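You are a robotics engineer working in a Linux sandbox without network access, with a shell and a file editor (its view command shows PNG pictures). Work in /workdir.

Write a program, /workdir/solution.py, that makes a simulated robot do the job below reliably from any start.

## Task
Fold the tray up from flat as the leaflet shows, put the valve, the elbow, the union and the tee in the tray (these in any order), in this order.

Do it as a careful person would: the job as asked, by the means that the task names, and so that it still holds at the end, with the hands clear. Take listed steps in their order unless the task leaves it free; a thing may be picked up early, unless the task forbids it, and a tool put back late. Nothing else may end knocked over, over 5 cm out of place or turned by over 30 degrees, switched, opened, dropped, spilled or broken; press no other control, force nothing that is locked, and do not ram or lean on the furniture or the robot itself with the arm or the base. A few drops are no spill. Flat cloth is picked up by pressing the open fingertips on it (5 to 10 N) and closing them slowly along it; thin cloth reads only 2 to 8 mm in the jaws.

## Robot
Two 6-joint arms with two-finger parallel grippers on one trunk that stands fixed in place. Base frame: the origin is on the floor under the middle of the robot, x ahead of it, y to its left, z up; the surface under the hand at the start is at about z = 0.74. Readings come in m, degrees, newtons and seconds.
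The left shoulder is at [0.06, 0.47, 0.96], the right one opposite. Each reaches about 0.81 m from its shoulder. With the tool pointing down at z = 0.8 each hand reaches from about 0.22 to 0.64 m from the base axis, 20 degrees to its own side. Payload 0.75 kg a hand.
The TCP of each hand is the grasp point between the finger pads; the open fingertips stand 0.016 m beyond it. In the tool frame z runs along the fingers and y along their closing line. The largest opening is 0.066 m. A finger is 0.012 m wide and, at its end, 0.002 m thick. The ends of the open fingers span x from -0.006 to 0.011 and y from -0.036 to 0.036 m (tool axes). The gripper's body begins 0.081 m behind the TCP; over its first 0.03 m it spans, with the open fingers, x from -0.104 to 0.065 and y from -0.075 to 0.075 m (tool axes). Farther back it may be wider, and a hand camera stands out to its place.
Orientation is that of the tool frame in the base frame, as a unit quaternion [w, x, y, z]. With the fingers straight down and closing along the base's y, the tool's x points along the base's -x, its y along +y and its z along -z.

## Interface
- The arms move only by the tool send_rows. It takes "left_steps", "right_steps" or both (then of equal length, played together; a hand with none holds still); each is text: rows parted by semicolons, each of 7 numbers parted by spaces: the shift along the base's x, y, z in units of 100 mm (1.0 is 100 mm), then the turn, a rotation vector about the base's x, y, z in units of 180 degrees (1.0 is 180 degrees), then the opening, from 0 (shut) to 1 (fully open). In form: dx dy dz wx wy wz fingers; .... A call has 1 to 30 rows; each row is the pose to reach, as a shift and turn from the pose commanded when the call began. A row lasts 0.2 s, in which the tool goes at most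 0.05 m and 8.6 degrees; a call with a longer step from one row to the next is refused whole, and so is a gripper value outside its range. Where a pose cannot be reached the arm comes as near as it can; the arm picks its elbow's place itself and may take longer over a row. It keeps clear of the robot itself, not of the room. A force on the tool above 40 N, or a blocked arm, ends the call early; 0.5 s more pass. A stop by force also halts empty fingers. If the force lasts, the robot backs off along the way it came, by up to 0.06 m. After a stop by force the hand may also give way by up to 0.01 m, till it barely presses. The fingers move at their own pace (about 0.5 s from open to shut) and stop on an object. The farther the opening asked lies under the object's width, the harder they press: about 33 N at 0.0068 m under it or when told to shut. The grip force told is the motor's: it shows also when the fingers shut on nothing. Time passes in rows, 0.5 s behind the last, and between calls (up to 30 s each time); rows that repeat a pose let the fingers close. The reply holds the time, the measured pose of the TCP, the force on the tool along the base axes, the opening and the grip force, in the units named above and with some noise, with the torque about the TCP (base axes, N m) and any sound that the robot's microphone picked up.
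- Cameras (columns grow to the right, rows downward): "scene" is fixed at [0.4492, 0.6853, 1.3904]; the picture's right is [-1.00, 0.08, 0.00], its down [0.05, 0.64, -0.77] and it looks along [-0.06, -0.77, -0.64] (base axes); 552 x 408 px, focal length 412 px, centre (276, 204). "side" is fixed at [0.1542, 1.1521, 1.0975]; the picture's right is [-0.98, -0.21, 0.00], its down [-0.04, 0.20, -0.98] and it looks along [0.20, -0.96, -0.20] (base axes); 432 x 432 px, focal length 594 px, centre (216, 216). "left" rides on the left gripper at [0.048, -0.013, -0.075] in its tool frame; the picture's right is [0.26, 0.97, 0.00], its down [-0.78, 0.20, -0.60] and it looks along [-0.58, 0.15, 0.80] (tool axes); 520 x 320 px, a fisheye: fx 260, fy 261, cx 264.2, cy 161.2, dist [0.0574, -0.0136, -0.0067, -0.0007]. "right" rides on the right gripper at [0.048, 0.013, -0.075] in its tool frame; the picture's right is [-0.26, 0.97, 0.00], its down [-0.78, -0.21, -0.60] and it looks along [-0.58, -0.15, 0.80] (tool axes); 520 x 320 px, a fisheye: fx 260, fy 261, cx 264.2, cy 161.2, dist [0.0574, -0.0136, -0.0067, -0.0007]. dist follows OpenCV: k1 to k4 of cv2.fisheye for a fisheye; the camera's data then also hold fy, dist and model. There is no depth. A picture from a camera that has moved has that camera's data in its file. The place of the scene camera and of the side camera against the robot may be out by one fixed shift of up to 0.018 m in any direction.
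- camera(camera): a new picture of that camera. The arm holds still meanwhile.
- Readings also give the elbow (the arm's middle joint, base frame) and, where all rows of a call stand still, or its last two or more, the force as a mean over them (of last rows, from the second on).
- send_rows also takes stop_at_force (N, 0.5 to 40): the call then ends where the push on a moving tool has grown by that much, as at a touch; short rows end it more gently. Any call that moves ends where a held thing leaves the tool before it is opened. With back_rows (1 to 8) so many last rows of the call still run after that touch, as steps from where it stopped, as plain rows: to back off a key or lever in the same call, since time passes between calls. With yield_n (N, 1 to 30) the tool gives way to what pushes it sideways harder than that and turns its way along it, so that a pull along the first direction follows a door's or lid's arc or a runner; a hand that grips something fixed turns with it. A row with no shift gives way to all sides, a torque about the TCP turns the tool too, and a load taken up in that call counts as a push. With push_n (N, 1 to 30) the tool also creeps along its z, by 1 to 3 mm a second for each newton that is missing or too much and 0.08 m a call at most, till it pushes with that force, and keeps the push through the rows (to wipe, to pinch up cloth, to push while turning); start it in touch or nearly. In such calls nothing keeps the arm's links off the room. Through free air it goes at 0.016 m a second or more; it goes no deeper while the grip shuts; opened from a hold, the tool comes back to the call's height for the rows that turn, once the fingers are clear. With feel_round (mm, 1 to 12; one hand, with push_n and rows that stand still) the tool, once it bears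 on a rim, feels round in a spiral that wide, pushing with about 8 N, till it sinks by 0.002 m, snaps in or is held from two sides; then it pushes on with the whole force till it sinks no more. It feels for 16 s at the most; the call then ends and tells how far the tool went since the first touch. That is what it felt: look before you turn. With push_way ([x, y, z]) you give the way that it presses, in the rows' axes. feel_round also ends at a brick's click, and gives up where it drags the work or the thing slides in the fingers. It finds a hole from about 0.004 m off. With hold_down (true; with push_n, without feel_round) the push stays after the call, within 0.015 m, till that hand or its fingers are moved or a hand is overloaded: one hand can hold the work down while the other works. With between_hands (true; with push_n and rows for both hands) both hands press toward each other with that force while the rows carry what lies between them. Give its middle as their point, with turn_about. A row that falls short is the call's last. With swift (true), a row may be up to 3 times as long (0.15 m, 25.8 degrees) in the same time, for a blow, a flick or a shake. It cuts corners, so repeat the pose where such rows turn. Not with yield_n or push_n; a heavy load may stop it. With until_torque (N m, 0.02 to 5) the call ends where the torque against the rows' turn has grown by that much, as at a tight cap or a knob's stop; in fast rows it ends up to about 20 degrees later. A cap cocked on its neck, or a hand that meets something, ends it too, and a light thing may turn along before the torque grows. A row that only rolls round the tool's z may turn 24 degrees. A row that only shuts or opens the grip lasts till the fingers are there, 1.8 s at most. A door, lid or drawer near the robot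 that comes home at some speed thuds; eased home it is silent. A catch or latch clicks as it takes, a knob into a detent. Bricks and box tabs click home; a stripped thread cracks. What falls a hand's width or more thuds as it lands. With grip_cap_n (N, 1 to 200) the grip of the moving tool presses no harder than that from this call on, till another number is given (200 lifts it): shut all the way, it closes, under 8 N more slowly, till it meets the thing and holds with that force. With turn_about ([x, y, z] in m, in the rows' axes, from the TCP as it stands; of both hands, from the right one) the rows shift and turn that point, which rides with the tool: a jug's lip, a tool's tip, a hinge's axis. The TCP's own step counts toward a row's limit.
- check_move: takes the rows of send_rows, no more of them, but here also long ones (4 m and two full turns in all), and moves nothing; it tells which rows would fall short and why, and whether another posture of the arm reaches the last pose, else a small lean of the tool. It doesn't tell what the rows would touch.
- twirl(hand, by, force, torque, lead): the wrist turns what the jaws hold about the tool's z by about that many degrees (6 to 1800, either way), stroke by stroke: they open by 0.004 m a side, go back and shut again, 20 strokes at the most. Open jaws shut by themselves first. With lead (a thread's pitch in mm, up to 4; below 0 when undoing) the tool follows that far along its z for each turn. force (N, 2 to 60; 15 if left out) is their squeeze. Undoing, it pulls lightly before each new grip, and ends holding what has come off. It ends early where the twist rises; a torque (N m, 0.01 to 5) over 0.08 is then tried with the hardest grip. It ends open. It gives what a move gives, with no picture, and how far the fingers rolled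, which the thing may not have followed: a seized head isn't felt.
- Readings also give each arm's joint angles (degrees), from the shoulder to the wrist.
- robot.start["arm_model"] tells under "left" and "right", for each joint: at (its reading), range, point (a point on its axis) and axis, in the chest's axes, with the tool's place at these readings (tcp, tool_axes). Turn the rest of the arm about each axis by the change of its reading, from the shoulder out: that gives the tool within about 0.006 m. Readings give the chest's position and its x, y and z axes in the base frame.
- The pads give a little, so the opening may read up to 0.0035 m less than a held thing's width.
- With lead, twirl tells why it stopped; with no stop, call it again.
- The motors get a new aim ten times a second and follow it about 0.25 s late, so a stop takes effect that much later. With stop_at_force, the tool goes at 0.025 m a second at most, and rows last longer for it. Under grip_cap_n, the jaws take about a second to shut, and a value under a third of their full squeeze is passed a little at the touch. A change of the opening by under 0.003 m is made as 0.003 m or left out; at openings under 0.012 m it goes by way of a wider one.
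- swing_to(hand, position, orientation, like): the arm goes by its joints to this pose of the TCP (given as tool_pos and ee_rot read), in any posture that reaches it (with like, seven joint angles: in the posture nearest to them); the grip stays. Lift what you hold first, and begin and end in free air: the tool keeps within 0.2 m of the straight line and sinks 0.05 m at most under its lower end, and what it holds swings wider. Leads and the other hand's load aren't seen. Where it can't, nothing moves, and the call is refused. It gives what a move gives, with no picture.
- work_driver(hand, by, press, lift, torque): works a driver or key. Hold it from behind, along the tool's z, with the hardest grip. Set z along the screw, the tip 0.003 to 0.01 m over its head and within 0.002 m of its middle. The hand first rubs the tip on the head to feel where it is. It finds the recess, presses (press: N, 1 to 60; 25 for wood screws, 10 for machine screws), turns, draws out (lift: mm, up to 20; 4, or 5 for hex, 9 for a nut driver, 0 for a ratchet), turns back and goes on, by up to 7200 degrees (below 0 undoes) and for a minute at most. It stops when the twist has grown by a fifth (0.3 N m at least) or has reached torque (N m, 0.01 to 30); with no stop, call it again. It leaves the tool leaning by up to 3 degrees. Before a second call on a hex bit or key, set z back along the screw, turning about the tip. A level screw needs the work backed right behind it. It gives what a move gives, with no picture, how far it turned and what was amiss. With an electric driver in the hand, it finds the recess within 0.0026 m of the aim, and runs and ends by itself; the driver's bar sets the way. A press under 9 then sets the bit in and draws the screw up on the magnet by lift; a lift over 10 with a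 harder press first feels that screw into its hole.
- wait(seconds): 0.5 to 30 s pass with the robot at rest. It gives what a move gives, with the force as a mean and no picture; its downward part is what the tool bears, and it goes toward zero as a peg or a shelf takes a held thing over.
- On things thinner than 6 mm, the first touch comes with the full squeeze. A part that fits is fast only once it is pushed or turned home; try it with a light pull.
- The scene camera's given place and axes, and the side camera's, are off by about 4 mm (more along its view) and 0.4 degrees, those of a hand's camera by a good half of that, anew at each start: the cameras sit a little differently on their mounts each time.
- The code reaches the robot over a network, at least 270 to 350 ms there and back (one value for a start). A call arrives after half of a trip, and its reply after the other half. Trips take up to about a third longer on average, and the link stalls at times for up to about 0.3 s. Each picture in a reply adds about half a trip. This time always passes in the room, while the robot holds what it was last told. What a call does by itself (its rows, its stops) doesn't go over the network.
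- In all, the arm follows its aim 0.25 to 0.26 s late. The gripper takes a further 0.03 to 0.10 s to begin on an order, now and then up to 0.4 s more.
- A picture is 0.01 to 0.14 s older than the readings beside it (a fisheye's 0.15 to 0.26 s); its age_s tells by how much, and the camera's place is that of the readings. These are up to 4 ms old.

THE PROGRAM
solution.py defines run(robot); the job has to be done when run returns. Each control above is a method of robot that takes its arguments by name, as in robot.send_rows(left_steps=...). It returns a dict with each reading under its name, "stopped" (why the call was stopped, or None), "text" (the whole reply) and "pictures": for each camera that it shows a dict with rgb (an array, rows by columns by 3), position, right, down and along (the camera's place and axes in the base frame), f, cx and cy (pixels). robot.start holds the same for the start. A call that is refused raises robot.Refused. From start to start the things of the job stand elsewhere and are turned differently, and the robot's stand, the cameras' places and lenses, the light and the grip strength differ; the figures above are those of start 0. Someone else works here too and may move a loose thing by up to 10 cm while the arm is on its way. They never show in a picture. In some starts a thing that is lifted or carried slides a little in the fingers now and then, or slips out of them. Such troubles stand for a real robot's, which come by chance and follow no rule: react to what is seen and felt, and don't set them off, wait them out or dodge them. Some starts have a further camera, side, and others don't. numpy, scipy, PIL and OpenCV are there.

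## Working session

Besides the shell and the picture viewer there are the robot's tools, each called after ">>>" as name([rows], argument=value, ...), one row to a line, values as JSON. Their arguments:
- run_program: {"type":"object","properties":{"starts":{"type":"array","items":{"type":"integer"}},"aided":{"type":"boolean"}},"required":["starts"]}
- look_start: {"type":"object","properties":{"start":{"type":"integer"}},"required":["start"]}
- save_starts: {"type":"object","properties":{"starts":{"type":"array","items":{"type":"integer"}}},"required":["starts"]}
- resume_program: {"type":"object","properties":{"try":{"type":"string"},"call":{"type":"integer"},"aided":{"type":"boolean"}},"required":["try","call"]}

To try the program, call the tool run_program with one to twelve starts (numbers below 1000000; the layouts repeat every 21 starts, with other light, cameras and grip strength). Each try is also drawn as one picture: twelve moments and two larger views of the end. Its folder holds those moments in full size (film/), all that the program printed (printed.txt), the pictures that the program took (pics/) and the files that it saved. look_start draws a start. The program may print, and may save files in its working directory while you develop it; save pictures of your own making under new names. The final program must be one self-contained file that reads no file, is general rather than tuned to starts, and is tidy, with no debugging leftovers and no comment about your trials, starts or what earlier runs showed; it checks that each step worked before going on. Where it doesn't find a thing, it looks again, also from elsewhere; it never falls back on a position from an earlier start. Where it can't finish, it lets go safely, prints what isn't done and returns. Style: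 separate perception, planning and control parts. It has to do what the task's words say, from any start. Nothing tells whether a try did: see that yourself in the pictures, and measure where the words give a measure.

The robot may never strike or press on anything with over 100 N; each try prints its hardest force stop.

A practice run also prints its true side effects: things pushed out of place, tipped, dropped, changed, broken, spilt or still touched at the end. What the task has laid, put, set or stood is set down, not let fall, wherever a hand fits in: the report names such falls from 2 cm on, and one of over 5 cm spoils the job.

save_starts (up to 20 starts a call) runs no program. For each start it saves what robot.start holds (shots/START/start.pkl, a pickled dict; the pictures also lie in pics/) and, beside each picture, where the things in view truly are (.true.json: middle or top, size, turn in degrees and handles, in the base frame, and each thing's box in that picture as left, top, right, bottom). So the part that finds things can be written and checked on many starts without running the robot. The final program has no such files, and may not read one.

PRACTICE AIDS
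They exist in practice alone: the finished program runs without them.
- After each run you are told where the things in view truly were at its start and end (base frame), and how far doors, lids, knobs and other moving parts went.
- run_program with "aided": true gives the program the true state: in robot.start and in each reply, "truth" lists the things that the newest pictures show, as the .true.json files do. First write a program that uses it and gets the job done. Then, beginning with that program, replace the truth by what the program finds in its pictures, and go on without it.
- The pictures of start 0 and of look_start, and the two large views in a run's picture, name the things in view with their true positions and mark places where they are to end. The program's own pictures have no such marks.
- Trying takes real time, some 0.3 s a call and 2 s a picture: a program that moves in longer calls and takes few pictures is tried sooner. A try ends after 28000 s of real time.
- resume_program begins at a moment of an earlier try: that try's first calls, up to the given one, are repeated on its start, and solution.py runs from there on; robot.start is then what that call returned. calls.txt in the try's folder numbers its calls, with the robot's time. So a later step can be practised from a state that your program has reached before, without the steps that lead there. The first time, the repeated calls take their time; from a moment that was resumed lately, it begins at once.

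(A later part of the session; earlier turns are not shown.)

```bash
cd /workdir; ls; wc -l src/*.py; cat src/0_base.py src/3_plan.py
```

```text
__pycache__
build.sh
clear.py
common.py
dev.sh
earst.py
ed.py
exp.py
farmap.py
fdata.py
fitshow.py
fittest.py
fshow.py
ft.py
fv.py
harness.py
ikstudy.py
jerr.py
jfit.py
jfit2.py
jfit3.py
last.sh
lib.py
main.py
mont.py
ops.py
ov.py
pics
plantest.py
reach.py
runs
shots
show.py
solution.py
src
src_v1
srch.py
start0
sum.py
sum.sh
t1.py
v
vis.py
  238 src/0_base.py
  306 src/1_see.py
  143 src/2_find.py
  408 src/3_plan.py
  238 src/4_control.py
  325 src/5_job.py
 1658 total
"""Fold the van stock tray up from flat, then put the four pipe fittings into it.

Lengths are in metres and forces in newtons. Joint angles are in radians, all other angles in
degrees. The tray's own axes are u (along it, toward the left arm), v (away from the robot) and z.
"""
import re
from collections import namedtuple
from functools import partial
from itertools import product

import cv2
import numpy as np
from scipy.ndimage import map_coordinates
from scipy.spatial.transform import Rotation

X, Y, Z = np.eye(3)
TABLE = 0.74
SIDE = {"left": 1, "right": -1}
HAND = {1: "left", -1: "right"}


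class Trouble(Exception):
    """A step could not be carried out."""


# ======================================================================================
# Geometry
# ======================================================================================

def cos(degrees):
    return np.cos(np.radians(degrees))


def sin(degrees):
    return np.sin(np.radians(degrees))


def norm(vector):
    return np.linalg.norm(vector, axis=-1)


def unit(vector):
    return vector / (norm(vector)[..., None] + 1e-12)


def turn(vector):
    """The rotation matrix of a rotation vector."""
    x, y, z = vector
    angle = np.sqrt(x * x + y * y + z * z) + 1e-12
    skew = np.array([[0, -z, y], [z, 0, -x], [-y, x, 0]]) / angle
    return np.eye(3) + np.sin(angle) * skew + (1 - np.cos(angle)) * skew @ skew


def turn_vector(matrix):
    return Rotation.from_matrix(matrix).as_rotvec()


def nearest_rotation(matrix):
    left, _, right = np.linalg.svd(matrix)
    return left @ right


def heading(degrees):
    return cos(degrees) * X + sin(degrees) * Y


class Chain:
    """The kinematics of one arm."""

    JOINTS = [0, 1, 3, 4, 5, 6]

    def __init__(self, model, chest):
        self.zero = np.radians(model["at"])[self.JOINTS]
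        self.limits = np.radians(model["range"])[self.JOINTS]
        self.points = np.array(model["point"])[self.JOINTS] + chest
        self.axes = unit(np.array(model["axis"])[self.JOINTS])
        self.tcp = np.array(model["tcp"]) + chest
        self.tool = nearest_rotation(np.array(model["tool_axes"]).T)

    def forward(self, q):
        """The tool's place and orientation, the Jacobian there and the joints' places."""
        rot, shift, points, axes = np.eye(3), np.zeros(3), [], []
        for point, axis, angle in zip(self.points, self.axes, q - self.zero):
            points.append(rot @ point + shift)
            axes.append(rot @ axis)
            rot = rot @ turn(axis * angle)
            shift = points[-1] - rot @ point
        place, points, axes = rot @ self.tcp + shift, np.array(points), np.array(axes)
        return place, rot @ self.tool, np.vstack([np.cross(axes, place - points).T, axes.T]), points

    def inverse(self, place, rot, q, margin=0.0):
        """The joint angles nearest to q for a tool pose, and how far they miss it."""
        weight = np.array([1, 1, 1, 0.2, 0.2, 0.2])
        for _ in range(80):
            now, now_rot, jacobian, _ = self.forward(q)
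            error = weight * np.r_[place - now, turn_vector(rot @ now_rot.T)]
            if norm(error) < 5e-5:
                break
            jacobian = jacobian * weight[:, None]
            step = jacobian.T @ np.linalg.solve(jacobian @ jacobian.T + 1e-4 * np.eye(6), error)
            q = q + step * min(1.0, 0.3 / np.abs(step).max())
            q = np.clip(q, self.limits[:, 0] + margin, self.limits[:, 1] - margin)
        return q, norm(error)


# ======================================================================================
# The tray as a set of hinged panels
# ======================================================================================

CARD = 0.003
WALL_HINGE, WALL = 0.0715, 0.0585
WALL_STARTED = 9
EAR_HINGE = 0.105
END_HINGE, OUTER, TOP, INNER = 0.1083, 0.0581, 0.0066, 0.0567

PANEL_CORNERS_MM = {
    "floor": [(-108.3, -71.5), (108.3, -71.5), (108.3, 71.5), (-108.3, 71.5)],
    "wall": [(0, -105), (58.5, -105), (58.5, 105), (0, 105)],
    "ear": [(0, 3.5), (64, 4), (67, 6.5), (67, 40.5), (44, 53), (0, 57)],
    "outer": [(0, -71.5), (58.1, -71.5), (58.1, 71.5), (0, 71.5)],
    "top": [(0, -68.5), (6.6, -68.5), (6.6, 68.5), (0, 68.5)],
    "inner": [(0, -68.5), (56.7, -66.5), (56.7, -50), (59.7, -48), (59.7, -27), (56.7, -25),
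              (56.7, 25), (59.7, 27), (59.7, 48), (56.7, 50), (56.7, 66.5), (0, 68.5)],
}
HINGES = ([("wall", side) for side in (1, -1)]
          + [("ear", end, side) for end in (1, -1) for side in (1, -1)]
          + [(part, end) for end in (1, -1) for part in ("outer", "top", "inner")])

Rim = namedtuple("Rim", "points outward normal plain panel")


def panel_rim(corners_mm, spacing=0.008):
    """Points along a panel's rim, their outward ways, and whether they lie on a plain stretch."""
    corners = np.array(corners_mm) / 1000
    points, outward, plain = [], [], []
    for start, end in zip(corners, np.roll(corners, -1, axis=0)):
        length, along = norm(end - start), unit(end - start)
        count = max(1, round(length / spacing))
        for share in np.r_[0, (np.arange(count) + 0.5) / count]:
            points.append(start + share * (end - start))
            outward.append([along[1], -along[0]])
            plain.append(share > 0 and length > 0.01)
    return np.array(points), np.array(outward), np.array(plain)


PANEL_RIMS = {name: panel_rim(corners) for name, corners in PANEL_CORNERS_MM.items()}


class Tray:
    """The tray at one place, with given hinge angles."""

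    def __init__(self, x, y, yaw, angles=None):
        self.middle, self.yaw = np.array([x, y, TABLE]), yaw
        self.u, self.v = heading(yaw + 90), heading(yaw)
        self.angle = dict(zip(HINGES, np.zeros(len(HINGES)) if angles is None else angles))

    def point(self, u, v, z):
        return self.middle + u * self.u + v * self.v + z * Z

    def local(self, point):
        return (point - self.middle) @ np.array([self.u, self.v, Z]).T

    def end_panels(self, end):
        """Name, hinge point and direction of the three panels of one end flap."""
        panels, root, angle = [], self.point(end * END_HINGE, 0, CARD / 2), 0
        for name, length in (("outer", OUTER), ("top", TOP), ("inner", INNER)):
            angle += self.angle[name, end]
            along = end * self.u * cos(angle) + Z * sin(angle)
            panels.append((name, root, along))
            root = root + length * along
        return panels

    def flap_height(self, end):
        """How high the free edge of an end flap stands."""
        _, root, along = self.end_panels(end)[-1]
        return (root + INNER * along)[2] - TABLE

    def is_doubled(self, end):
        """Whether an end flap stands rolled over."""
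        return self.angle["outer", end] > 78 and self.angle["top", end] + self.angle["inner", end] > 140

    def holds(self, point):
        return bool((np.abs(self.local(point)[:2]) < (0.095, 0.065)).all())

    def panels(self):
        """Name, origin and the two axes of every panel."""
        panels = [("floor", self.point(0, 0, CARD / 2), self.u, self.v)]
        for side in (1, -1):
            root, angle = self.point(0, side * WALL_HINGE, CARD / 2), self.angle["wall", side]
            along = side * self.v * cos(angle) + Z * sin(angle)
            inward = Z * cos(angle) - side * self.v * sin(angle)
            panels.append(("wall", root, along, self.u))
            for end in (1, -1):
                ear = self.angle["ear", end, side]
                panels.append(("ear", root + end * EAR_HINGE * self.u,
                               end * self.u * cos(ear) + inward * sin(ear), along))
        for end in (1, -1):
            panels += [panel + (self.v,) for panel in self.end_panels(end)]
        return panels

    def rim(self):
        parts = []
        for index, (name, origin, first, second) in enumerate(self.panels()):
            points, outward, plain = PANEL_RIMS[name]
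            axes = np.array([first, second])
            parts.append((origin + points @ axes, outward @ axes,
                          np.tile(np.cross(first, second), (len(plain), 1)),
                          plain, np.full(len(plain), index)))
        return Rim(*map(np.concatenate, zip(*parts)))



# ======================================================================================
# The fittings as sets of cylinders
# ======================================================================================

# parts: the two ends and the radius of each cylinder, in mm. grips: the direction of the finger's
# breadth and the point gripped. slot: how far from the tray's middle line the fitting is put.
UNION_HEIGHT = 0.043
Kind = namedtuple("Kind", "metal parts grips grip_height width slot")
FITTINGS = {
    "valve": Kind("brass", [((-27, 0, 15), (27, 0, 15), 14), ((0, 0, 15), (0, 0, 42), 7),
                            ((-22, 0, 42), (22, 0, 42), 5)],
                  [(0, (0, 0))], 0.015, 0.031, 0.036),
    "union": Kind("steel", [((0, 0, 0), (0, 0, 43), 16), ((0, 0, 14), (0, 0, 29), 20)],
                  [(angle, (0, 0)) for angle in (0, 45, 90, 135)], 0.022, 0.038, 0.036),
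    "elbow": Kind("copper", [((-14, -10.5, 12), (22.5, -10.5, 12), 12), ((-10.5, -14, 12), (-10.5, 22.5, 12), 12)],
                  [(0, (-0.007, 0)), (90, (0, -0.007))], 0.013, 0.045, 0.036),
    "tee": Kind("copper", [((-33, -10.5, 12), (33, -10.5, 12), 12), ((0, -10.5, 12), (0, 22.5, 12), 12)],
                [(0, (0, 0))], 0.013, 0.045, 0.029),
}


class Fitting(namedtuple("Fitting", "kind place yaw score")):
    """A fitting as seen: the place is that of its foot, and the score tells how well it matched."""

    def point(self, x, y, z):
        return self.place + x * heading(self.yaw) + y * heading(self.yaw + 90) + z * Z

# ======================================================================================
# Planning: hand poses
# ======================================================================================

TIP, JAW = 0.016, 0.033
NO_FORCE = np.zeros(3)

# A pose of the tool, its opening, and the force that it is to exert there.
Way = namedtuple("Way", "place rot grip force", defaults=(NO_FORCE,))


def upright(camera_side):
    """Fingers straight down, with the hand's camera on the given side."""
    return np.column_stack([camera_side, np.cross(-Z, camera_side), -Z])


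def leaning(rot, *leans):
    """The orientation after tipping the hand toward each (level direction, angle) in turn."""
    for direction, angle in leans:
        rot = turn(np.cross(Z, direction) * np.radians(angle)) @ rot
    return rot


def crosswise(tray, end, lean, roll=0):
    """Jaws closing across the tray; the hand leans toward that end, and by roll toward +v."""
    return leaning(upright(end * tray.u), (end * tray.u, lean), (tray.v, roll))


def lengthwise(tray, end, lean):
    """Jaws closing along the tray; the hand leans toward that end."""
    return leaning(upright(-tray.v), (end * tray.u, lean))


def fingertip_at(point, rot, finger=None, force=NO_FORCE, grip=1.0):
    """The shut fingertips at a point, or the tip of the open finger that lies toward `finger`."""
    grip = 0.0 if finger is None else grip
    across = grip and grip * JAW * np.sign(rot[:, 1] @ finger)
    rise = 0.006 * abs(rot[2, 0]) + 0.002 * abs(rot[2, 1])
    return Way(point + rise * Z - rot @ [0, across, TIP], rot, grip, force)


def shifted(way, shift, force=NO_FORCE):
    return way._replace(place=way.place + shift, force=force)


def raised(way, height):
    return shifted(way, height * Z)


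def over_to(now, way, height=0.11):
    """A path that leads up, over and down."""
    level = max(TABLE + TIP + height, min(now.place[2], way.place[2]))
    return [raised(now, max(0, level - now.place[2])), raised(way, max(0, level - way.place[2])), way]


def lookout(tray, end, height=0.17):
    """A pose from which the hand's camera sees the tray along its length."""
    return fingertip_at(tray.point(end * 0.20, 0, height), crosswise(tray, end, 0))._replace(grip=1.0)


def survey_pose(end, x, y, grip):
    """A high pose from which the hand's camera sees the table from one side."""
    return Way(np.array([x, end * y, TABLE + 0.27]), upright(end * Y), grip)


SURVEY = [(0.40, 0.25, 1.0), (0.42, 0.38, 0.0), (0.42, 0.53, 0.0), (0.30, 0.42, 0.0), (0.50, 0.36, 0.0)]


def toward_shoulder(arm, point):
    return unit((arm.chain.points[0] - point) * [1, 1, 0])


# ======================================================================================
# Planning: folding
# ======================================================================================

# One hand holds the tray down while the other goes to `ready`, through its strokes, and leaves.
Fold = namedtuple("Fold", "holder hold worker ready strokes leave")
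# It dwells at the end of a stroke for so many seconds, and if firm, presses on till it has got there.
Stroke = namedtuple("Stroke", "path step dwell firm", defaults=(0.012, 0, False))


def arc(outward, angle):
    """The radial and the onward direction of a panel that has risen from `outward`."""
    return outward * cos(angle) + Z * sin(angle), Z * cos(angle) - outward * sin(angle)


def work_place(table_edge):
    """Where both hands can fold the blank, with its near edge clearly on or clearly off the table."""
    return Tray(np.clip(table_edge + (0.15 if table_edge < 0.28 else 0.11), 0.405, 0.435), 0, 15)


def within_reach(arms, plan, *which):
    """The first variant of a fold that the arms can do, or None; `ease` spares their reach."""
    for ease in (0, 0.5, 1):
        fold = plan(*which, ease)
        ways = [way for stroke in fold.strokes for way in stroke.path[::2] + stroke.path[-1:]]
        if arms[fold.holder].reaches(fold.hold) and arms[fold.worker].reaches(*ways):
            return fold
    return None


def slide_places(start, goal):
    shares = np.linspace(0, 1, 7)[:, None]
    first, last = (np.r_[tray.middle[:2], tray.yaw] for tray in (start, goal))
    return [Tray(*place) for place in first + shares * (last - first)]


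def slide_path(arm, start, goal):
    """Fingertips pressed on one half of the tray, as it is slid from start to goal."""
    end, flat = SIDE[arm.name], max(start.angle.values()) < 30
    options = product((0.125, 0.08, 0.19, 0.04), (0, -0.05), (20, 30, 38)) if flat else product([0.045], (0, -0.02), (0, 12, 24))
    for u, v, lean in options:
        points = [tray.point(end * u, v, CARD) for tray in slide_places(start, goal)]
< truncated lines 406-420 >
...e and carries it round a hinge by friction."""
    path = []
    for angle, rot, squeeze in zip(angles, rots, squeezes):
        radial, onward = arc(outward, angle)
        bend = torque / radius * min(1.0, angle / 20)
        path.append(fingertip_at(hinge + radius * radial, rot, outward, bend * onward - squeeze * radial))
    beside = shifted(path[0], 0.008 * outward, -4 * Z)
    return [raised(beside, 0), beside, path[0]._replace(force=path[0].force - 7 * Z)], path


def crease_wall(tray, side, ease):
    """Hold one long wall flat and lift the blank by its other edge, so that the crease gives."""
    outward, other, u = -side * tray.v, tray.angle["wall", -side], 0.06 * ease
    hold = fingertip_at(tray.point(u + side * 0.005, side * 0.09, CARD), crosswise(tray, side, 35, side * 10), force=-22 * Z)
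    angles = np.arange(0, 51, 5)
    lean, roll, unroll = (0, 17, 0.25) if side > 0 else (25, 12, 0.4)
    rots = [crosswise(tray, -side, lean, -side * (roll - unroll * angle)) for angle in angles]
    squeezes = np.full(len(angles), 8.0 if other > WALL_STARTED else 10.5)
    meet, lift = edge_lift(tray.point(u - side * 0.005, side * WALL_HINGE, 0), outward,
                           2 * WALL_HINGE + WALL * cos(other), angles, rots, squeezes, 0.4)
    lower = [lift[-3], lift[-6]._replace(force=lift[-6].force / 2), shifted(lift[-6], 0.025 * outward)]
    return Fold(HAND[side], hold, HAND[-side], raised(meet[0], 0.015),
                [Stroke(meet, 0.008), Stroke(lift, 0.008, 4)], lower)


def raise_wall(tray, side, most, ease):
    """Go under a long wall's edge and press the wall far over, so that it springs back upright."""
    outward, first = side * tray.v, min(tray.angle["wall", side], 60)
    rot = crosswise(tray, side, 28, side * 12)
    hinge = tray.point(side * (0.04 + 0.02 * ease), side * WALL_HINGE, CARD / 2)
    under = min(0.016, WALL * sin(first) - 0.002)
    path = []
    for angle in np.linspace(first, 72, 6):
        radial, onward = arc(outward, angle)
        force = 5 * min(1, (angle - first) / 20) * onward - 7 * min(1, (75 - angle) / 40) * radial
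        tip = hinge + WALL * radial - CARD * onward - under * arc(outward, 74)[0] - 0.003 * Z
        path.append(fingertip_at(tip, rot, outward, force))
    press = []
    for angle, force in zip((84, 98, 112, 126, 143, most), (5, 5, 5, 5, 6, 9)):
        radial, onward = arc(outward, angle)
        press.append(fingertip_at(hinge + 0.044 * radial - CARD * onward, rot, outward, force * onward))
    beside = fingertip_at(hinge + (WALL + 0.01) * outward, rot, outward)
    leave = [raised(way, 0) for way in press[3::-1]] + [fingertip_at(hinge + 0.035 * outward + 0.05 * Z, rot, outward)]
    hold = fingertip_at(tray.point(-side * 0.025, -side * 0.012, CARD),
                        leaning(lengthwise(tray, -side, 33), (-side * tray.v, 15)), force=-21 * Z)
    return Fold(HAND[-side], hold, HAND[side], raised(beside, 0.015),
                [Stroke([beside] + path, 0.008), Stroke(press[:4]), Stroke(press[4:], 0.0012, 28, True)], leave)


def shut_reach(rot, direction, depth):
    """How far the shut fingers stand out along a direction, from their tip up to `depth` above it."""
    reach = 0
    for (x, flare), y in product(((0.006, 0.33), (-0.006, -0.3)), (1, -1)):
        corner, edge = rot @ [x, 0.002 * y, 0], rot @ [flare, 0.4 * y, -1]
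        reach = max(reach, corner @ direction, (corner + edge * (depth - corner[2]) / edge[2]) @ direction)
    return reach


def fold_ear(tray, end, side, ease):
    """Push an ear far round its hinge, while the other hand's flank keeps its wall from tipping in."""
    wall = min(tray.angle["wall", side], 81)
    prop = leaning(lengthwise(tray, -end, 25), (-tray.v, 12 * ease))
    v = WALL_HINGE + WALL * cos(wall) - shut_reach(prop, side * tray.v, WALL * sin(wall))
    hold = fingertip_at(tray.point(-end * 0.02, side * v, CARD), prop, force=-16 * Z)
    rot, depth, path = leaning(lengthwise(tray, end, 20), (-tray.v, 20 * ease)), 0.02, []
    for angle in np.linspace(-80, 134, 14):
        along, inward = arc(side * tray.v, wall + np.interp(angle, (90, 134), (0, 6)))
        hinge = tray.point(end * EAR_HINGE, side * WALL_HINGE, CARD / 2) + 0.053 * along - depth * Z
        radial = end * tray.u * cos(angle) + inward * sin(angle)
        onward = inward * cos(angle) - end * tray.u * sin(angle)
        radius = np.interp(angle, (-80, -15, 30), (0.03, 0.036, 0.044))
        push = 0 * onward if angle < -20 else 2 * onward if angle < 90 else -2 * end * tray.u
        path.append(fingertip_at(hinge + radius * radial - (shut_reach(rot, onward, depth) + CARD / 2) * onward, rot, force=push))
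    back = [raised(way, 0) for way in path[-2:-6:-1]]
    return Fold(HAND[-end], hold, HAND[end], path[0], [Stroke(path, 0.015, 10)], back + [raised(back[-1], 0.05)])


def crease_flap(tray, end, ease):
    """Bend up the free end of a flap, so that it keeps clear of the table."""
    angles = np.r_[0, 2, 5, 10:66:5]
    rots = [lengthwise(tray, end, 22 + 0.1 * angle) for angle in angles]
    meet, lift = edge_lift(tray.point(end * 0.171, 0, 0), end * tray.u, 0.059, angles, rots, 14 - angles / 10, 0.05)
    return Fold(HAND[-end], end_hold(tray, end, ease), HAND[end], raised(meet[0], 0.015),
                [Stroke(meet, 0.008), Stroke(lift, 0.004, 3)], [raised(lift[-1], 0.03)])


def raise_flap(tray, end, ease):
    """Stand the inner wall up, pinch it and draw the outer wall up by it."""
    outward, rot, hinge = end * tray.u, lengthwise(tray, end, 28), tray.point(end * 0.171, 0, 0.002)
    first = min(50, np.degrees(np.arcsin(min(1, tray.flap_height(end) / 0.059))))
    under = min(0.016, 0.059 * sin(first) - 0.002)
    stand = [fingertip_at(hinge + 0.069 * outward, rot, outward)]
    for angle in np.linspace(first, 66, 6):
        radial = arc(outward, angle)[0]
        stand.append(fingertip_at(hinge + 0.059 * radial - under * arc(outward, 66)[0] - 0.002 * Z, rot, outward, -6 * radial))
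    pull = []
    for outer, inner in zip(np.linspace(10, 88, 9), np.linspace(62, 102, 9)):
        radial, onward = arc(outward, outer)
        pinch = tray.point(end * END_HINGE, 0, CARD / 2) + 0.061 * radial + 0.036 * arc(outward, inner)[0]
        pull.append(fingertip_at(pinch, lengthwise(tray, end, max(90 - inner, 0)), force=(outer - 10) / 30 * onward))
    loose = raised(pull[4], 0)._replace(grip=1.0)
    return Fold(HAND[-end], end_hold(tray, end, ease), HAND[end], raised(stand[0], 0.015),
                [Stroke(stand, 0.008), Stroke(pull[:1] * 4, 0.008), Stroke(pull, 0.01, 5)],
                [raised(pull[4], 0), loose, loose, raised(loose, 0.05)])


# The inner fingertip (u, z), the outer fingertip (u, z), both in mm, and the force along u and z.
OVER_STRAIGHT_FLAP = [
    ((205, 80), (267, 57), (0, 0)),
    ((130, 90), (192, 67), (-1, 0)),
    ((100, 98), (162, 75), (-2, 0)),
    ((80, 90), (142, 67), (-2, -2)),
    ((66, 70), (128, 47), (-1, -3)),
    ((66, 56), (123, 40), (0, -4)),
    ((69, 42), (118, 34), (0, -4)),
]
OVER_CURLED_FLAP = [
    ((140, 80), (190, 38), (0, 0)),
    ((105, 80), (155, 38), (-1, 0)),
    ((90, 85), (140, 43), (-2, 0)),
    ((78, 88), (128, 46), (-3, 0)),
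    ((66, 76), (114, 46), (-3, 0)),
    ((66, 56), (114, 38), (-2, -4)),
    ((69, 42), (116, 34), (0, -4)),
]


def end_wall_pinch(tray, end, u, z, gap, down=0, out=0):
    """Fingertips astride the doubled end wall; u, z and their gap are in mm."""
    return Way(tray.point(end * u / 1000, 0, z / 1000 + TIP), lengthwise(tray, end, 0), gap / 66,
               out * end * tray.u - down * Z)


def pinch_home(tray, end):
    """Pinch low, so that the tabs pass over the floor, and push them down into their slots."""
    pinch = partial(end_wall_pinch, tray, end)
    strokes = [
        Stroke([pinch(100, 28, 32, 3, 2), pinch(97, 16, 40, 5, 2), pinch(97, 9, 40, 5, 2)], 0.005),
        Stroke([pinch(100, 9, 26), pinch(104, 9, 12)] + [pinch(105, 9, 0)] * 3, 0.005, 3),
        Stroke([pinch(105, 9, 7)] * 4 + [pinch(105, 8, 7, 8)], 0.005, 3),
        Stroke([pinch(105, 8, 0)] * 3 + [pinch(105, 7, 0, 16)], 0.005, 6),
    ]
    return strokes, [pinch(105, 10, 7)] + [pinch(103, 10, 40)] * 3 + [pinch(103, 85, 40)]


def roll_flap(tray, end, ease):
    """One finger rolls the inner wall over and down; the top creases are left to set; then it is latched."""
    path, outward, pinch = [], end * tray.u, partial(end_wall_pinch, tray, end)
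    curled = tray.angle["top", end] + tray.angle["inner", end] > 70
    for inner, outer, (along, up) in OVER_CURLED_FLAP if curled else OVER_STRAIGHT_FLAP:
        across, drop = outer[0] - inner[0], inner[1] - outer[1]
        rot = lengthwise(tray, end, np.degrees(np.arctan2(drop, across)))
        path.append(fingertip_at(tray.point(end * inner[0] / 1000, 0, inner[1] / 1000), rot, -outward,
                                 along * outward + up * Z, min(1.0, np.hypot(across, drop) / 66)))
    squeeze = [pinch(100, 36, 26, 3), pinch(102, 36, 17, 3), pinch(102, 35, 17, 6)]
    strokes, leave = pinch_home(tray, end)
    strokes = [Stroke(path[:2], 0.03), Stroke(path[2:5]), Stroke(path[5:], 0.006), Stroke(squeeze, 0.005, 12),
               Stroke([pinch(101, 34, 26, 0, 2)], 0.005)] + strokes
    return Fold(HAND[-end], end_hold(tray, end, ease), HAND[end], raised(path[0], 0.06), strokes, leave)


def pinch_flap(tray, end, ease):
    """Pinch a doubled end wall again that stands, but has not latched."""
    return Fold(HAND[-end], end_hold(tray, end, ease), HAND[end], end_wall_pinch(tray, end, 98, 75, 44),
                *pinch_home(tray, end))


def press_flap(tray, end, ease):
    """Press on the top of a doubled end wall, over each of its tabs."""
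    tops = [fingertip_at(tray.point(end * 0.105, v, 0.061), crosswise(tray, end, 10 * ease)) for v in (0, 0.03, -0.03)]
    strokes = [Stroke([raised(top, 0.012), top, top._replace(force=-22 * Z)], 0.008, 4) for top in tops]
    for stroke, before in zip(strokes[1:], tops):
        stroke.path[:0] = [before, raised(before, 0.012)]
    return Fold(HAND[-end], end_hold(tray, end, ease), HAND[end], raised(tops[0], 0.02), strokes, [])


# ======================================================================================
# Planning: moving the fittings
# ======================================================================================

CARRY = 0.095
Grasp = namedtuple("Grasp", "hand pick put")


def in_the_way(place, blank, goal, margin=0.0):
    """Whether the sliding blank or the folding hands would meet a fitting at this place."""
    def distance(tray):
        across = np.abs(tray.local(place)[:2])
        return min(norm(np.maximum(across - corner, 0)) for corner in ((0.233, 0.072), (0.17, 0.125))) - margin
    return distance(goal) < 0.10 or min(map(distance, slide_places(blank, goal))) < 0.065


def picks(arm, fitting, leans):
    """The reachable ways to take a fitting, the most comfortable first, each with its camera side."""
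    kind = FITTINGS[fitting.kind]
    back = toward_shoulder(arm, fitting.place)
    easy = unit(back - X)
    options = [(fitting.yaw + angle + half, offset) for angle, offset in kind.grips for half in (0, 180)]
    options = [option for option in options if heading(option[0]) @ easy > -0.3]
    for lean, (yaw, offset) in product(leans, sorted(options, key=lambda option: -heading(option[0]) @ easy)):
        rot = leaning(upright(heading(yaw)), (heading(yaw) if lean <= 12 else back, lean))
        middle = fitting.point(*offset, kind.grip_height)
        lowest = kind.grip_height + (TIP - 0.008) * rot[2, 2] - JAW * abs(rot[2, 1])
        pick = Way(middle - 0.008 * rot[:, 2] + max(0.0, -0.004 - lowest) * Z, rot, 1.0)
        if arm.reaches(pick, hover(pick)):
            yield pick, yaw


def hover(pick):
    return shifted(pick, -0.065 * pick.rot[:, 2])


def carried(fitting, pick, place, angle):
    """The hand's pose once the fitting has been turned by an angle and set down at a place."""
    rot = turn(np.radians(angle) * Z)
    return Way(place + rot @ (pick.place - fitting.place), rot @ pick.rot, 0.0)


def can_carry(arm, pick, put):
    level = TABLE + TIP + CARRY
    return arm.reaches(put) and arm.follows([hover(pick), pick, raised(pick, level - pick.place[2]), raised(put, CARRY),
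                                             put, raised(put, -0.01)])


def by_nearness(arms, point):
    return sorted(arms, key=lambda arm: norm(arm.chain.points[0] - point))


def set_down_as(fitting, grasp):
    """Where the fitting stands after a grasp has been carried out."""
    rot = grasp.put.rot @ grasp.pick.rot.T
    return fitting._replace(place=grasp.put.place + rot @ (fitting.place - grasp.pick.place),
                            yaw=fitting.yaw + np.degrees(turn_vector(rot)[2]))


def is_close(first, second):
    return norm(first.place - second.place) < 0.012 and norm(turn_vector(first.rot @ second.rot.T)) < 0.25


def into_tray(arms, fitting, tray, others):
    """A grasp that puts the fitting into a free corner of the tray, or None."""
    def room(place):
        return min([0.055] + [norm(place - other.place) for other in others])

    for arm in by_nearness(arms, fitting.place):
        places = [tray.point(end * SIDE[arm.name] * 0.042, side * FITTINGS[fitting.kind].slot, CARD)
                  for end in (1, -1) for side in (1, -1)]
        for place in [place for place in places if room(place) == max(map(room, places))]:
            for pick, yaw in picks(arm, fitting, (0, 12)):
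                put = carried(fitting, pick, place, tray.yaw + 180 - yaw)
                if can_carry(arm, pick, put):
                    return Grasp(arm.name, pick, put)
    return None


def aside(arms, fitting, spots):
    """A grasp that puts the fitting down on one of the best free spots."""
    for arm in by_nearness(arms, fitting.place):
        own = [spot for spot in spots if spot[1] * SIDE[arm.name] > 0]
        for pick, _ in picks(arm, fitting, (0, 12, 24, 33, 41)):
            for spot in own[:3] + own[3:60:6]:
                put = carried(fitting, pick, spot, 0)
                if can_carry(arm, pick, put):
                    return Grasp(arm.name, pick, put)
    raise Trouble(f"the {fitting.kind} is out of reach")


def side_spots(fitting, others, tray, table_edge):
    """Places beside the work where a fitting would be in the way of nothing, the best first."""
    def room(spot):
        return min([0.115] + [norm(other.place - spot) for other in others])

    def cost(spot):
        tight = in_the_way(spot, tray, goal, 0.025) + (spot[0] > 0.49) + (abs(spot[1]) > 0.53)
        return norm(spot - fitting.place) + 0.25 * tight - 12 * room(spot)

    goal = work_place(table_edge)
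    spots = table_grid(np.arange(max(table_edge + 0.06, 0.29), 0.54, 0.02), np.r_[-0.55:-0.3:0.02, 0.31:0.56:0.02]).reshape(-1, 3)
    return sorted((spot for spot in spots if room(spot) > 0.08 and not in_the_way(spot, tray, goal, 0.008)), key=cost)
```

```bash
cd /workdir; cat src/4_control.py
```

```text
# ======================================================================================
# Control
# ======================================================================================

class Arm:
    """Turns true tool poses and forces into commands, allowing for sag, friction and give."""

    FRICTION = np.radians([0.23, 0.72, 0.53, 0.23, 0.18, 0.33])
    SAG = np.radians([0, 2.3, 1.8, 4.0, 2.0, 0])
    GIVE = np.radians([0.78, 0.26, 0.32, 0.68, 0.40, 1.6])

    def __init__(self, name, start):
        self.name = name
        self.chain = Chain(start["arm_model"][name], np.array(start["chest position"]))
        self.offsets, self.bias, self.trend = np.zeros(6), np.zeros(6), np.zeros(6)
        self.drop = 0.002
        self.take_reading(start)
        self.restart()

    def take_reading(self, reply):
        w, x, y, z = reply[self.name + "_ee_rot"]
        rough = np.radians(reply[self.name + "_joint angles"])[Chain.JOINTS]
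        self.read = self.chain.inverse(np.array(reply[self.name + "_tool_pos"]),
                                       Rotation.from_quat([x, y, z, w]).as_matrix(), rough, margin=-0.1)[0]
        self.opening, self.force = reply[self.name + "_opening"], np.array(reply[self.name + "_wrist_force"])

    def pose(self):
        place, rot = self.chain.forward(self.read + self.offsets)[:2]
        return place - self.drop * Z, rot

    def is_holding(self):
        return self.opening > 0.012

    def touched(self):
        """Learn from fingertips that rest on a known surface how far below their reading they are."""
        self.drop = np.clip(self.drop + 0.8 * (self.pose()[0] - self.goal.place)[2], -0.008, 0.012)

    def restart(self):
        """Go on from where the arm stands, as if it hung free there."""
        self.q = self.pushed = self.read + self.offsets
        self.goal = Way(*self.pose(), self.goal.grip if hasattr(self, "goal") else 1.0)
        self.trend = np.zeros(6)
        self.sent = self.hanging()

    def sag(self, q):
        place, _, jacobian, joints = self.chain.forward(q)
        loads = np.array([joints[4]] * 3 + [place] * 3)
        return self.SAG * (np.cross(Z, loads - joints) * jacobian[3:].T).sum(1)

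    def pose_to_ask(self, q):
        q = q - self.offsets - self.bias - self.sag(self.q)
        return self.chain.forward(np.clip(q, self.chain.limits[:, 0] + 0.01, self.chain.limits[:, 1] - 0.01))[:2]

    def hanging(self):
        """The pose to ask for so that the tool stays where it is and exerts no force."""
        return self.pose_to_ask(self.read + self.offsets)

    def reaches(self, *ways):
        return all(self.chain.inverse(way.place, way.rot, self.chain.zero, margin=0.08)[1] < 1e-3 for way in ways)

    def follows(self, path):
        """Whether the arm can go along a path without meeting a limit or flipping its wrist."""
        q = self.chain.inverse(path[0].place, path[0].rot, self.chain.zero)[0]
        for first, second in zip(path, path[1:]):
            for share in np.linspace(0, 1, 4 + int(norm(second.place - first.place) / 0.015)):
                before, (q, miss) = q, self.chain.inverse(*blend(first, second, share)[:2], q, margin=0.06)
                if miss > 1e-3 or np.abs(q - before).max() > 0.6:
                    return False
        return True

    def command(self, way):
        """The pose to ask for so that the tool comes to the way's pose and exerts its force."""
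        self.q, miss = self.chain.inverse(way.place + self.drop * Z, way.rot, self.q)
        if miss > 0.012:
            raise Trouble(f"the {self.name} hand cannot reach {np.round(way.place, 2)}")
        pushed = self.q + self.GIVE * (self.chain.forward(self.q)[2][:3].T @ way.force)
        self.trend = np.clip(self.trend + (pushed - self.pushed) / 0.002, -1, 1)
        self.pushed = pushed
        return self.pose_to_ask(pushed + self.FRICTION * self.trend)

    def miss(self):
        """How far the fingertips are from their goal."""
        place, rot = self.pose()
        return max(norm(place - self.goal.place + (rot - self.goal.rot) @ [0, y, TIP]) for y in (-JAW, JAW))

    def correct(self):
        """Learn from the miss of a free-hanging arm, so that the next command makes up for it."""
        error = self.read + self.offsets - self.q
        error = np.where(np.abs(error) > 0.002, error, 0)
        self.bias = np.clip(self.bias + 0.7 * error, -0.02, 0.02)
        self.trend = np.where(error != 0, -np.sign(error), self.trend)


def blend(first, second, share):
    rot = turn(share * turn_vector(second.rot @ first.rot.T)) @ first.rot
    place, grip, force = (a + share * (b - a) for a, b in (
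        (first.place, second.place), (first.grip, second.grip), (first.force, second.force)))
    return Way(place, rot, grip, force)


class Hands:
    """Moves one arm or both along paths of ways, and takes pictures."""

    def __init__(self, robot):
        self.robot = robot
        self.arm = {name: Arm(name, robot.start) for name in SIDE}
        self.clicks = 0

    def call(self, control, **arguments):
        try:
            reply = control(**arguments)
        except self.robot.Refused as refusal:
            raise Trouble(f"a call was refused ({refusal})") from refusal
        self.clicks += reply["text"].count("click")
        for arm in self.arm.values():
            if arm.name + "_tool_pos" in reply:
                arm.take_reading(reply)
        return reply

    def wait(self, seconds):
        self.call(self.robot.wait, seconds=seconds)

    def picture(self, camera):
        return View(camera, self.call(self.robot.camera, camera=camera)["pictures"][camera], self.arm.get(camera))

    def anchor(self, hand):
        """Give the arm an absolute command to stay, so that relative ones count from a known pose."""
        arm = self.arm[hand]
        arm.sent = arm.hanging()
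        x, y, z, w = Rotation.from_matrix(arm.sent[1]).as_quat()
        try:
            self.call(self.robot.swing_to, hand=hand, position=arm.sent[0].tolist(), orientation=[w, x, y, z])
        except Trouble:
            arm.sent = arm.chain.forward(arm.read)[:2]

    def move(self, paths, step=0.03):
        """Follow a path for each named hand, both in step, by at most `step` a row."""
        rows = {hand: [] for hand in paths}
        for index in range(max(map(len, paths.values()))):
            legs = {hand: (self.arm[hand].goal, path[min(index, len(path) - 1)]) for hand, path in paths.items()}
            count = max(max((norm(b.place - a.place) + 0.002 * norm(b.force - a.force)) / step,
                            norm(turn_vector(b.rot @ a.rot.T)) / min(0.115, 6 * step), 1) for a, b in legs.values())
            count = int(np.ceil(count))
            for hand, (first, second) in legs.items():
                arm = self.arm[hand]
                ways = [blend(first, second, k / count) for k in range(1, count + 1)]
                rows[hand] += [arm.command(way) + (way.grip,) for way in ways]
                arm.goal = second
        self.send(rows)

    def send(self, rows):
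        """Send rows of absolute poses. Only a grip that goes slack is no reason to give up."""
        while any(rows.values()):
            rows, steps, done = self.within_row_limits(rows), {}, 30
            for hand, poses in rows.items():
                place, rot = self.arm[hand].sent
                steps[hand + "_steps"] = ";".join(
                    " ".join(f"{value:.5f}" for value in np.r_[10 * (p - place), turn_vector(r @ rot.T) / np.pi, grip])
                    for p, r, grip in poses[:30])
                self.arm[hand].sent = poses[:30][-1][:2]
            reply = self.call(self.robot.send_rows, **steps)
            slack = re.search(r"row (\d+).*held thing left", reply["stopped"] or "")
            if slack:
                done, count = max(1, int(slack.group(1)) - 1), max(map(len, rows.values())) + 1
                for hand, arm in self.arm.items():
                    poses = rows.get(hand, [arm.sent + (arm.goal.grip,)])
                    rows[hand] = poses + poses[-1:] * (count - len(poses))
                    self.anchor(hand)
            elif reply["stopped"] or "out of reach" in reply["text"]:
                raise Trouble(f"a move ended early ({reply['stopped'] or 'out of reach'})")
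            rows = {hand: poses[done:] for hand, poses in rows.items()}

    def within_row_limits(self, rows):
        """The same rows, with more put in wherever one would be too long."""
        out = {hand: [] for hand in rows}
        last = {hand: Way(*self.arm[hand].sent, 0) for hand in rows}
        for poses in zip(*rows.values()):
            ways = {hand: Way(*pose) for hand, pose in zip(rows, poses)}
            count = 1 + int(max(max(norm(way.place - last[hand].place) / 0.048,
                                    norm(turn_vector(way.rot @ last[hand].rot.T)) / 0.145)
                                for hand, way in ways.items()))
            for hand, way in ways.items():
                out[hand] += [blend(last[hand], way, k / count)[:2] + (way.grip,) for k in range(1, count + 1)]
            last = ways
        return out

    def reach(self, paths, within=0.003):
        """Follow paths through free air, and correct the hands at their ends."""
        self.move(paths)
        for _ in range(3):
            off = [hand for hand in paths if self.arm[hand].miss() > within]
            if not off:
                break
            for hand in off:
                self.arm[hand].correct()
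            self.move({hand: [self.arm[hand].goal] for hand in off})

    def routes(self, ways):
        return {hand: over_to(self.arm[hand].goal, way) for hand, way in ways.items()}

    def start_afresh(self):
        """Forget the paths under way, and take the arms as they stand."""
        for hand, arm in self.arm.items():
            arm.restart()
            self.anchor(hand)

    def press(self, ways):
        """Set fingertips down on the card, which also tells how high they truly are."""
        self.move({hand: [raised(way, 0), way] for hand, way in ways.items()}, 0.008)
        for hand in ways:
            self.arm[hand].touched()

    def grip(self, hand, opening):
        """Move the fingers alone, to an opening in metres."""
        arm = self.arm[hand]
        self.move({hand: [arm.goal._replace(grip=min(1.0, opening / (2 * JAW)))] * 5})

    def lower(self, hand, way):
        """Lower a held thing by short steps till it stands, for it may have slid down in the fingers."""
        arm = self.arm[hand]
        for height in np.arange(0.03, -0.011, -0.005):
            if not arm.is_holding():
                return
            level, force = arm.pose()[0][2], arm.force[2]
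            self.move({hand: [raised(way, height)]}, 0.012)
            if level - arm.pose()[0][2] < 0.0025 and arm.force[2] > force + 2:
                break
        self.move({hand: [raised(way, arm.pose()[0][2] - way.place[2] - 0.001)]})

    def bear_on(self, hand, seconds):
        """Keep a hand that presses on something yielding at its goal, by pressing more or less."""
        arm = self.arm[hand]
        for share in (0.05, 0.1, 0.15, 0.25, 0.45):
            way = unit(arm.goal.force)
            force = norm(arm.goal.force) + 600 * (arm.goal.place - arm.pose()[0]) @ way
            self.move({hand: [arm.goal._replace(force=np.clip(force, 2, 20) * way)]})
            self.wait(share * seconds)
```

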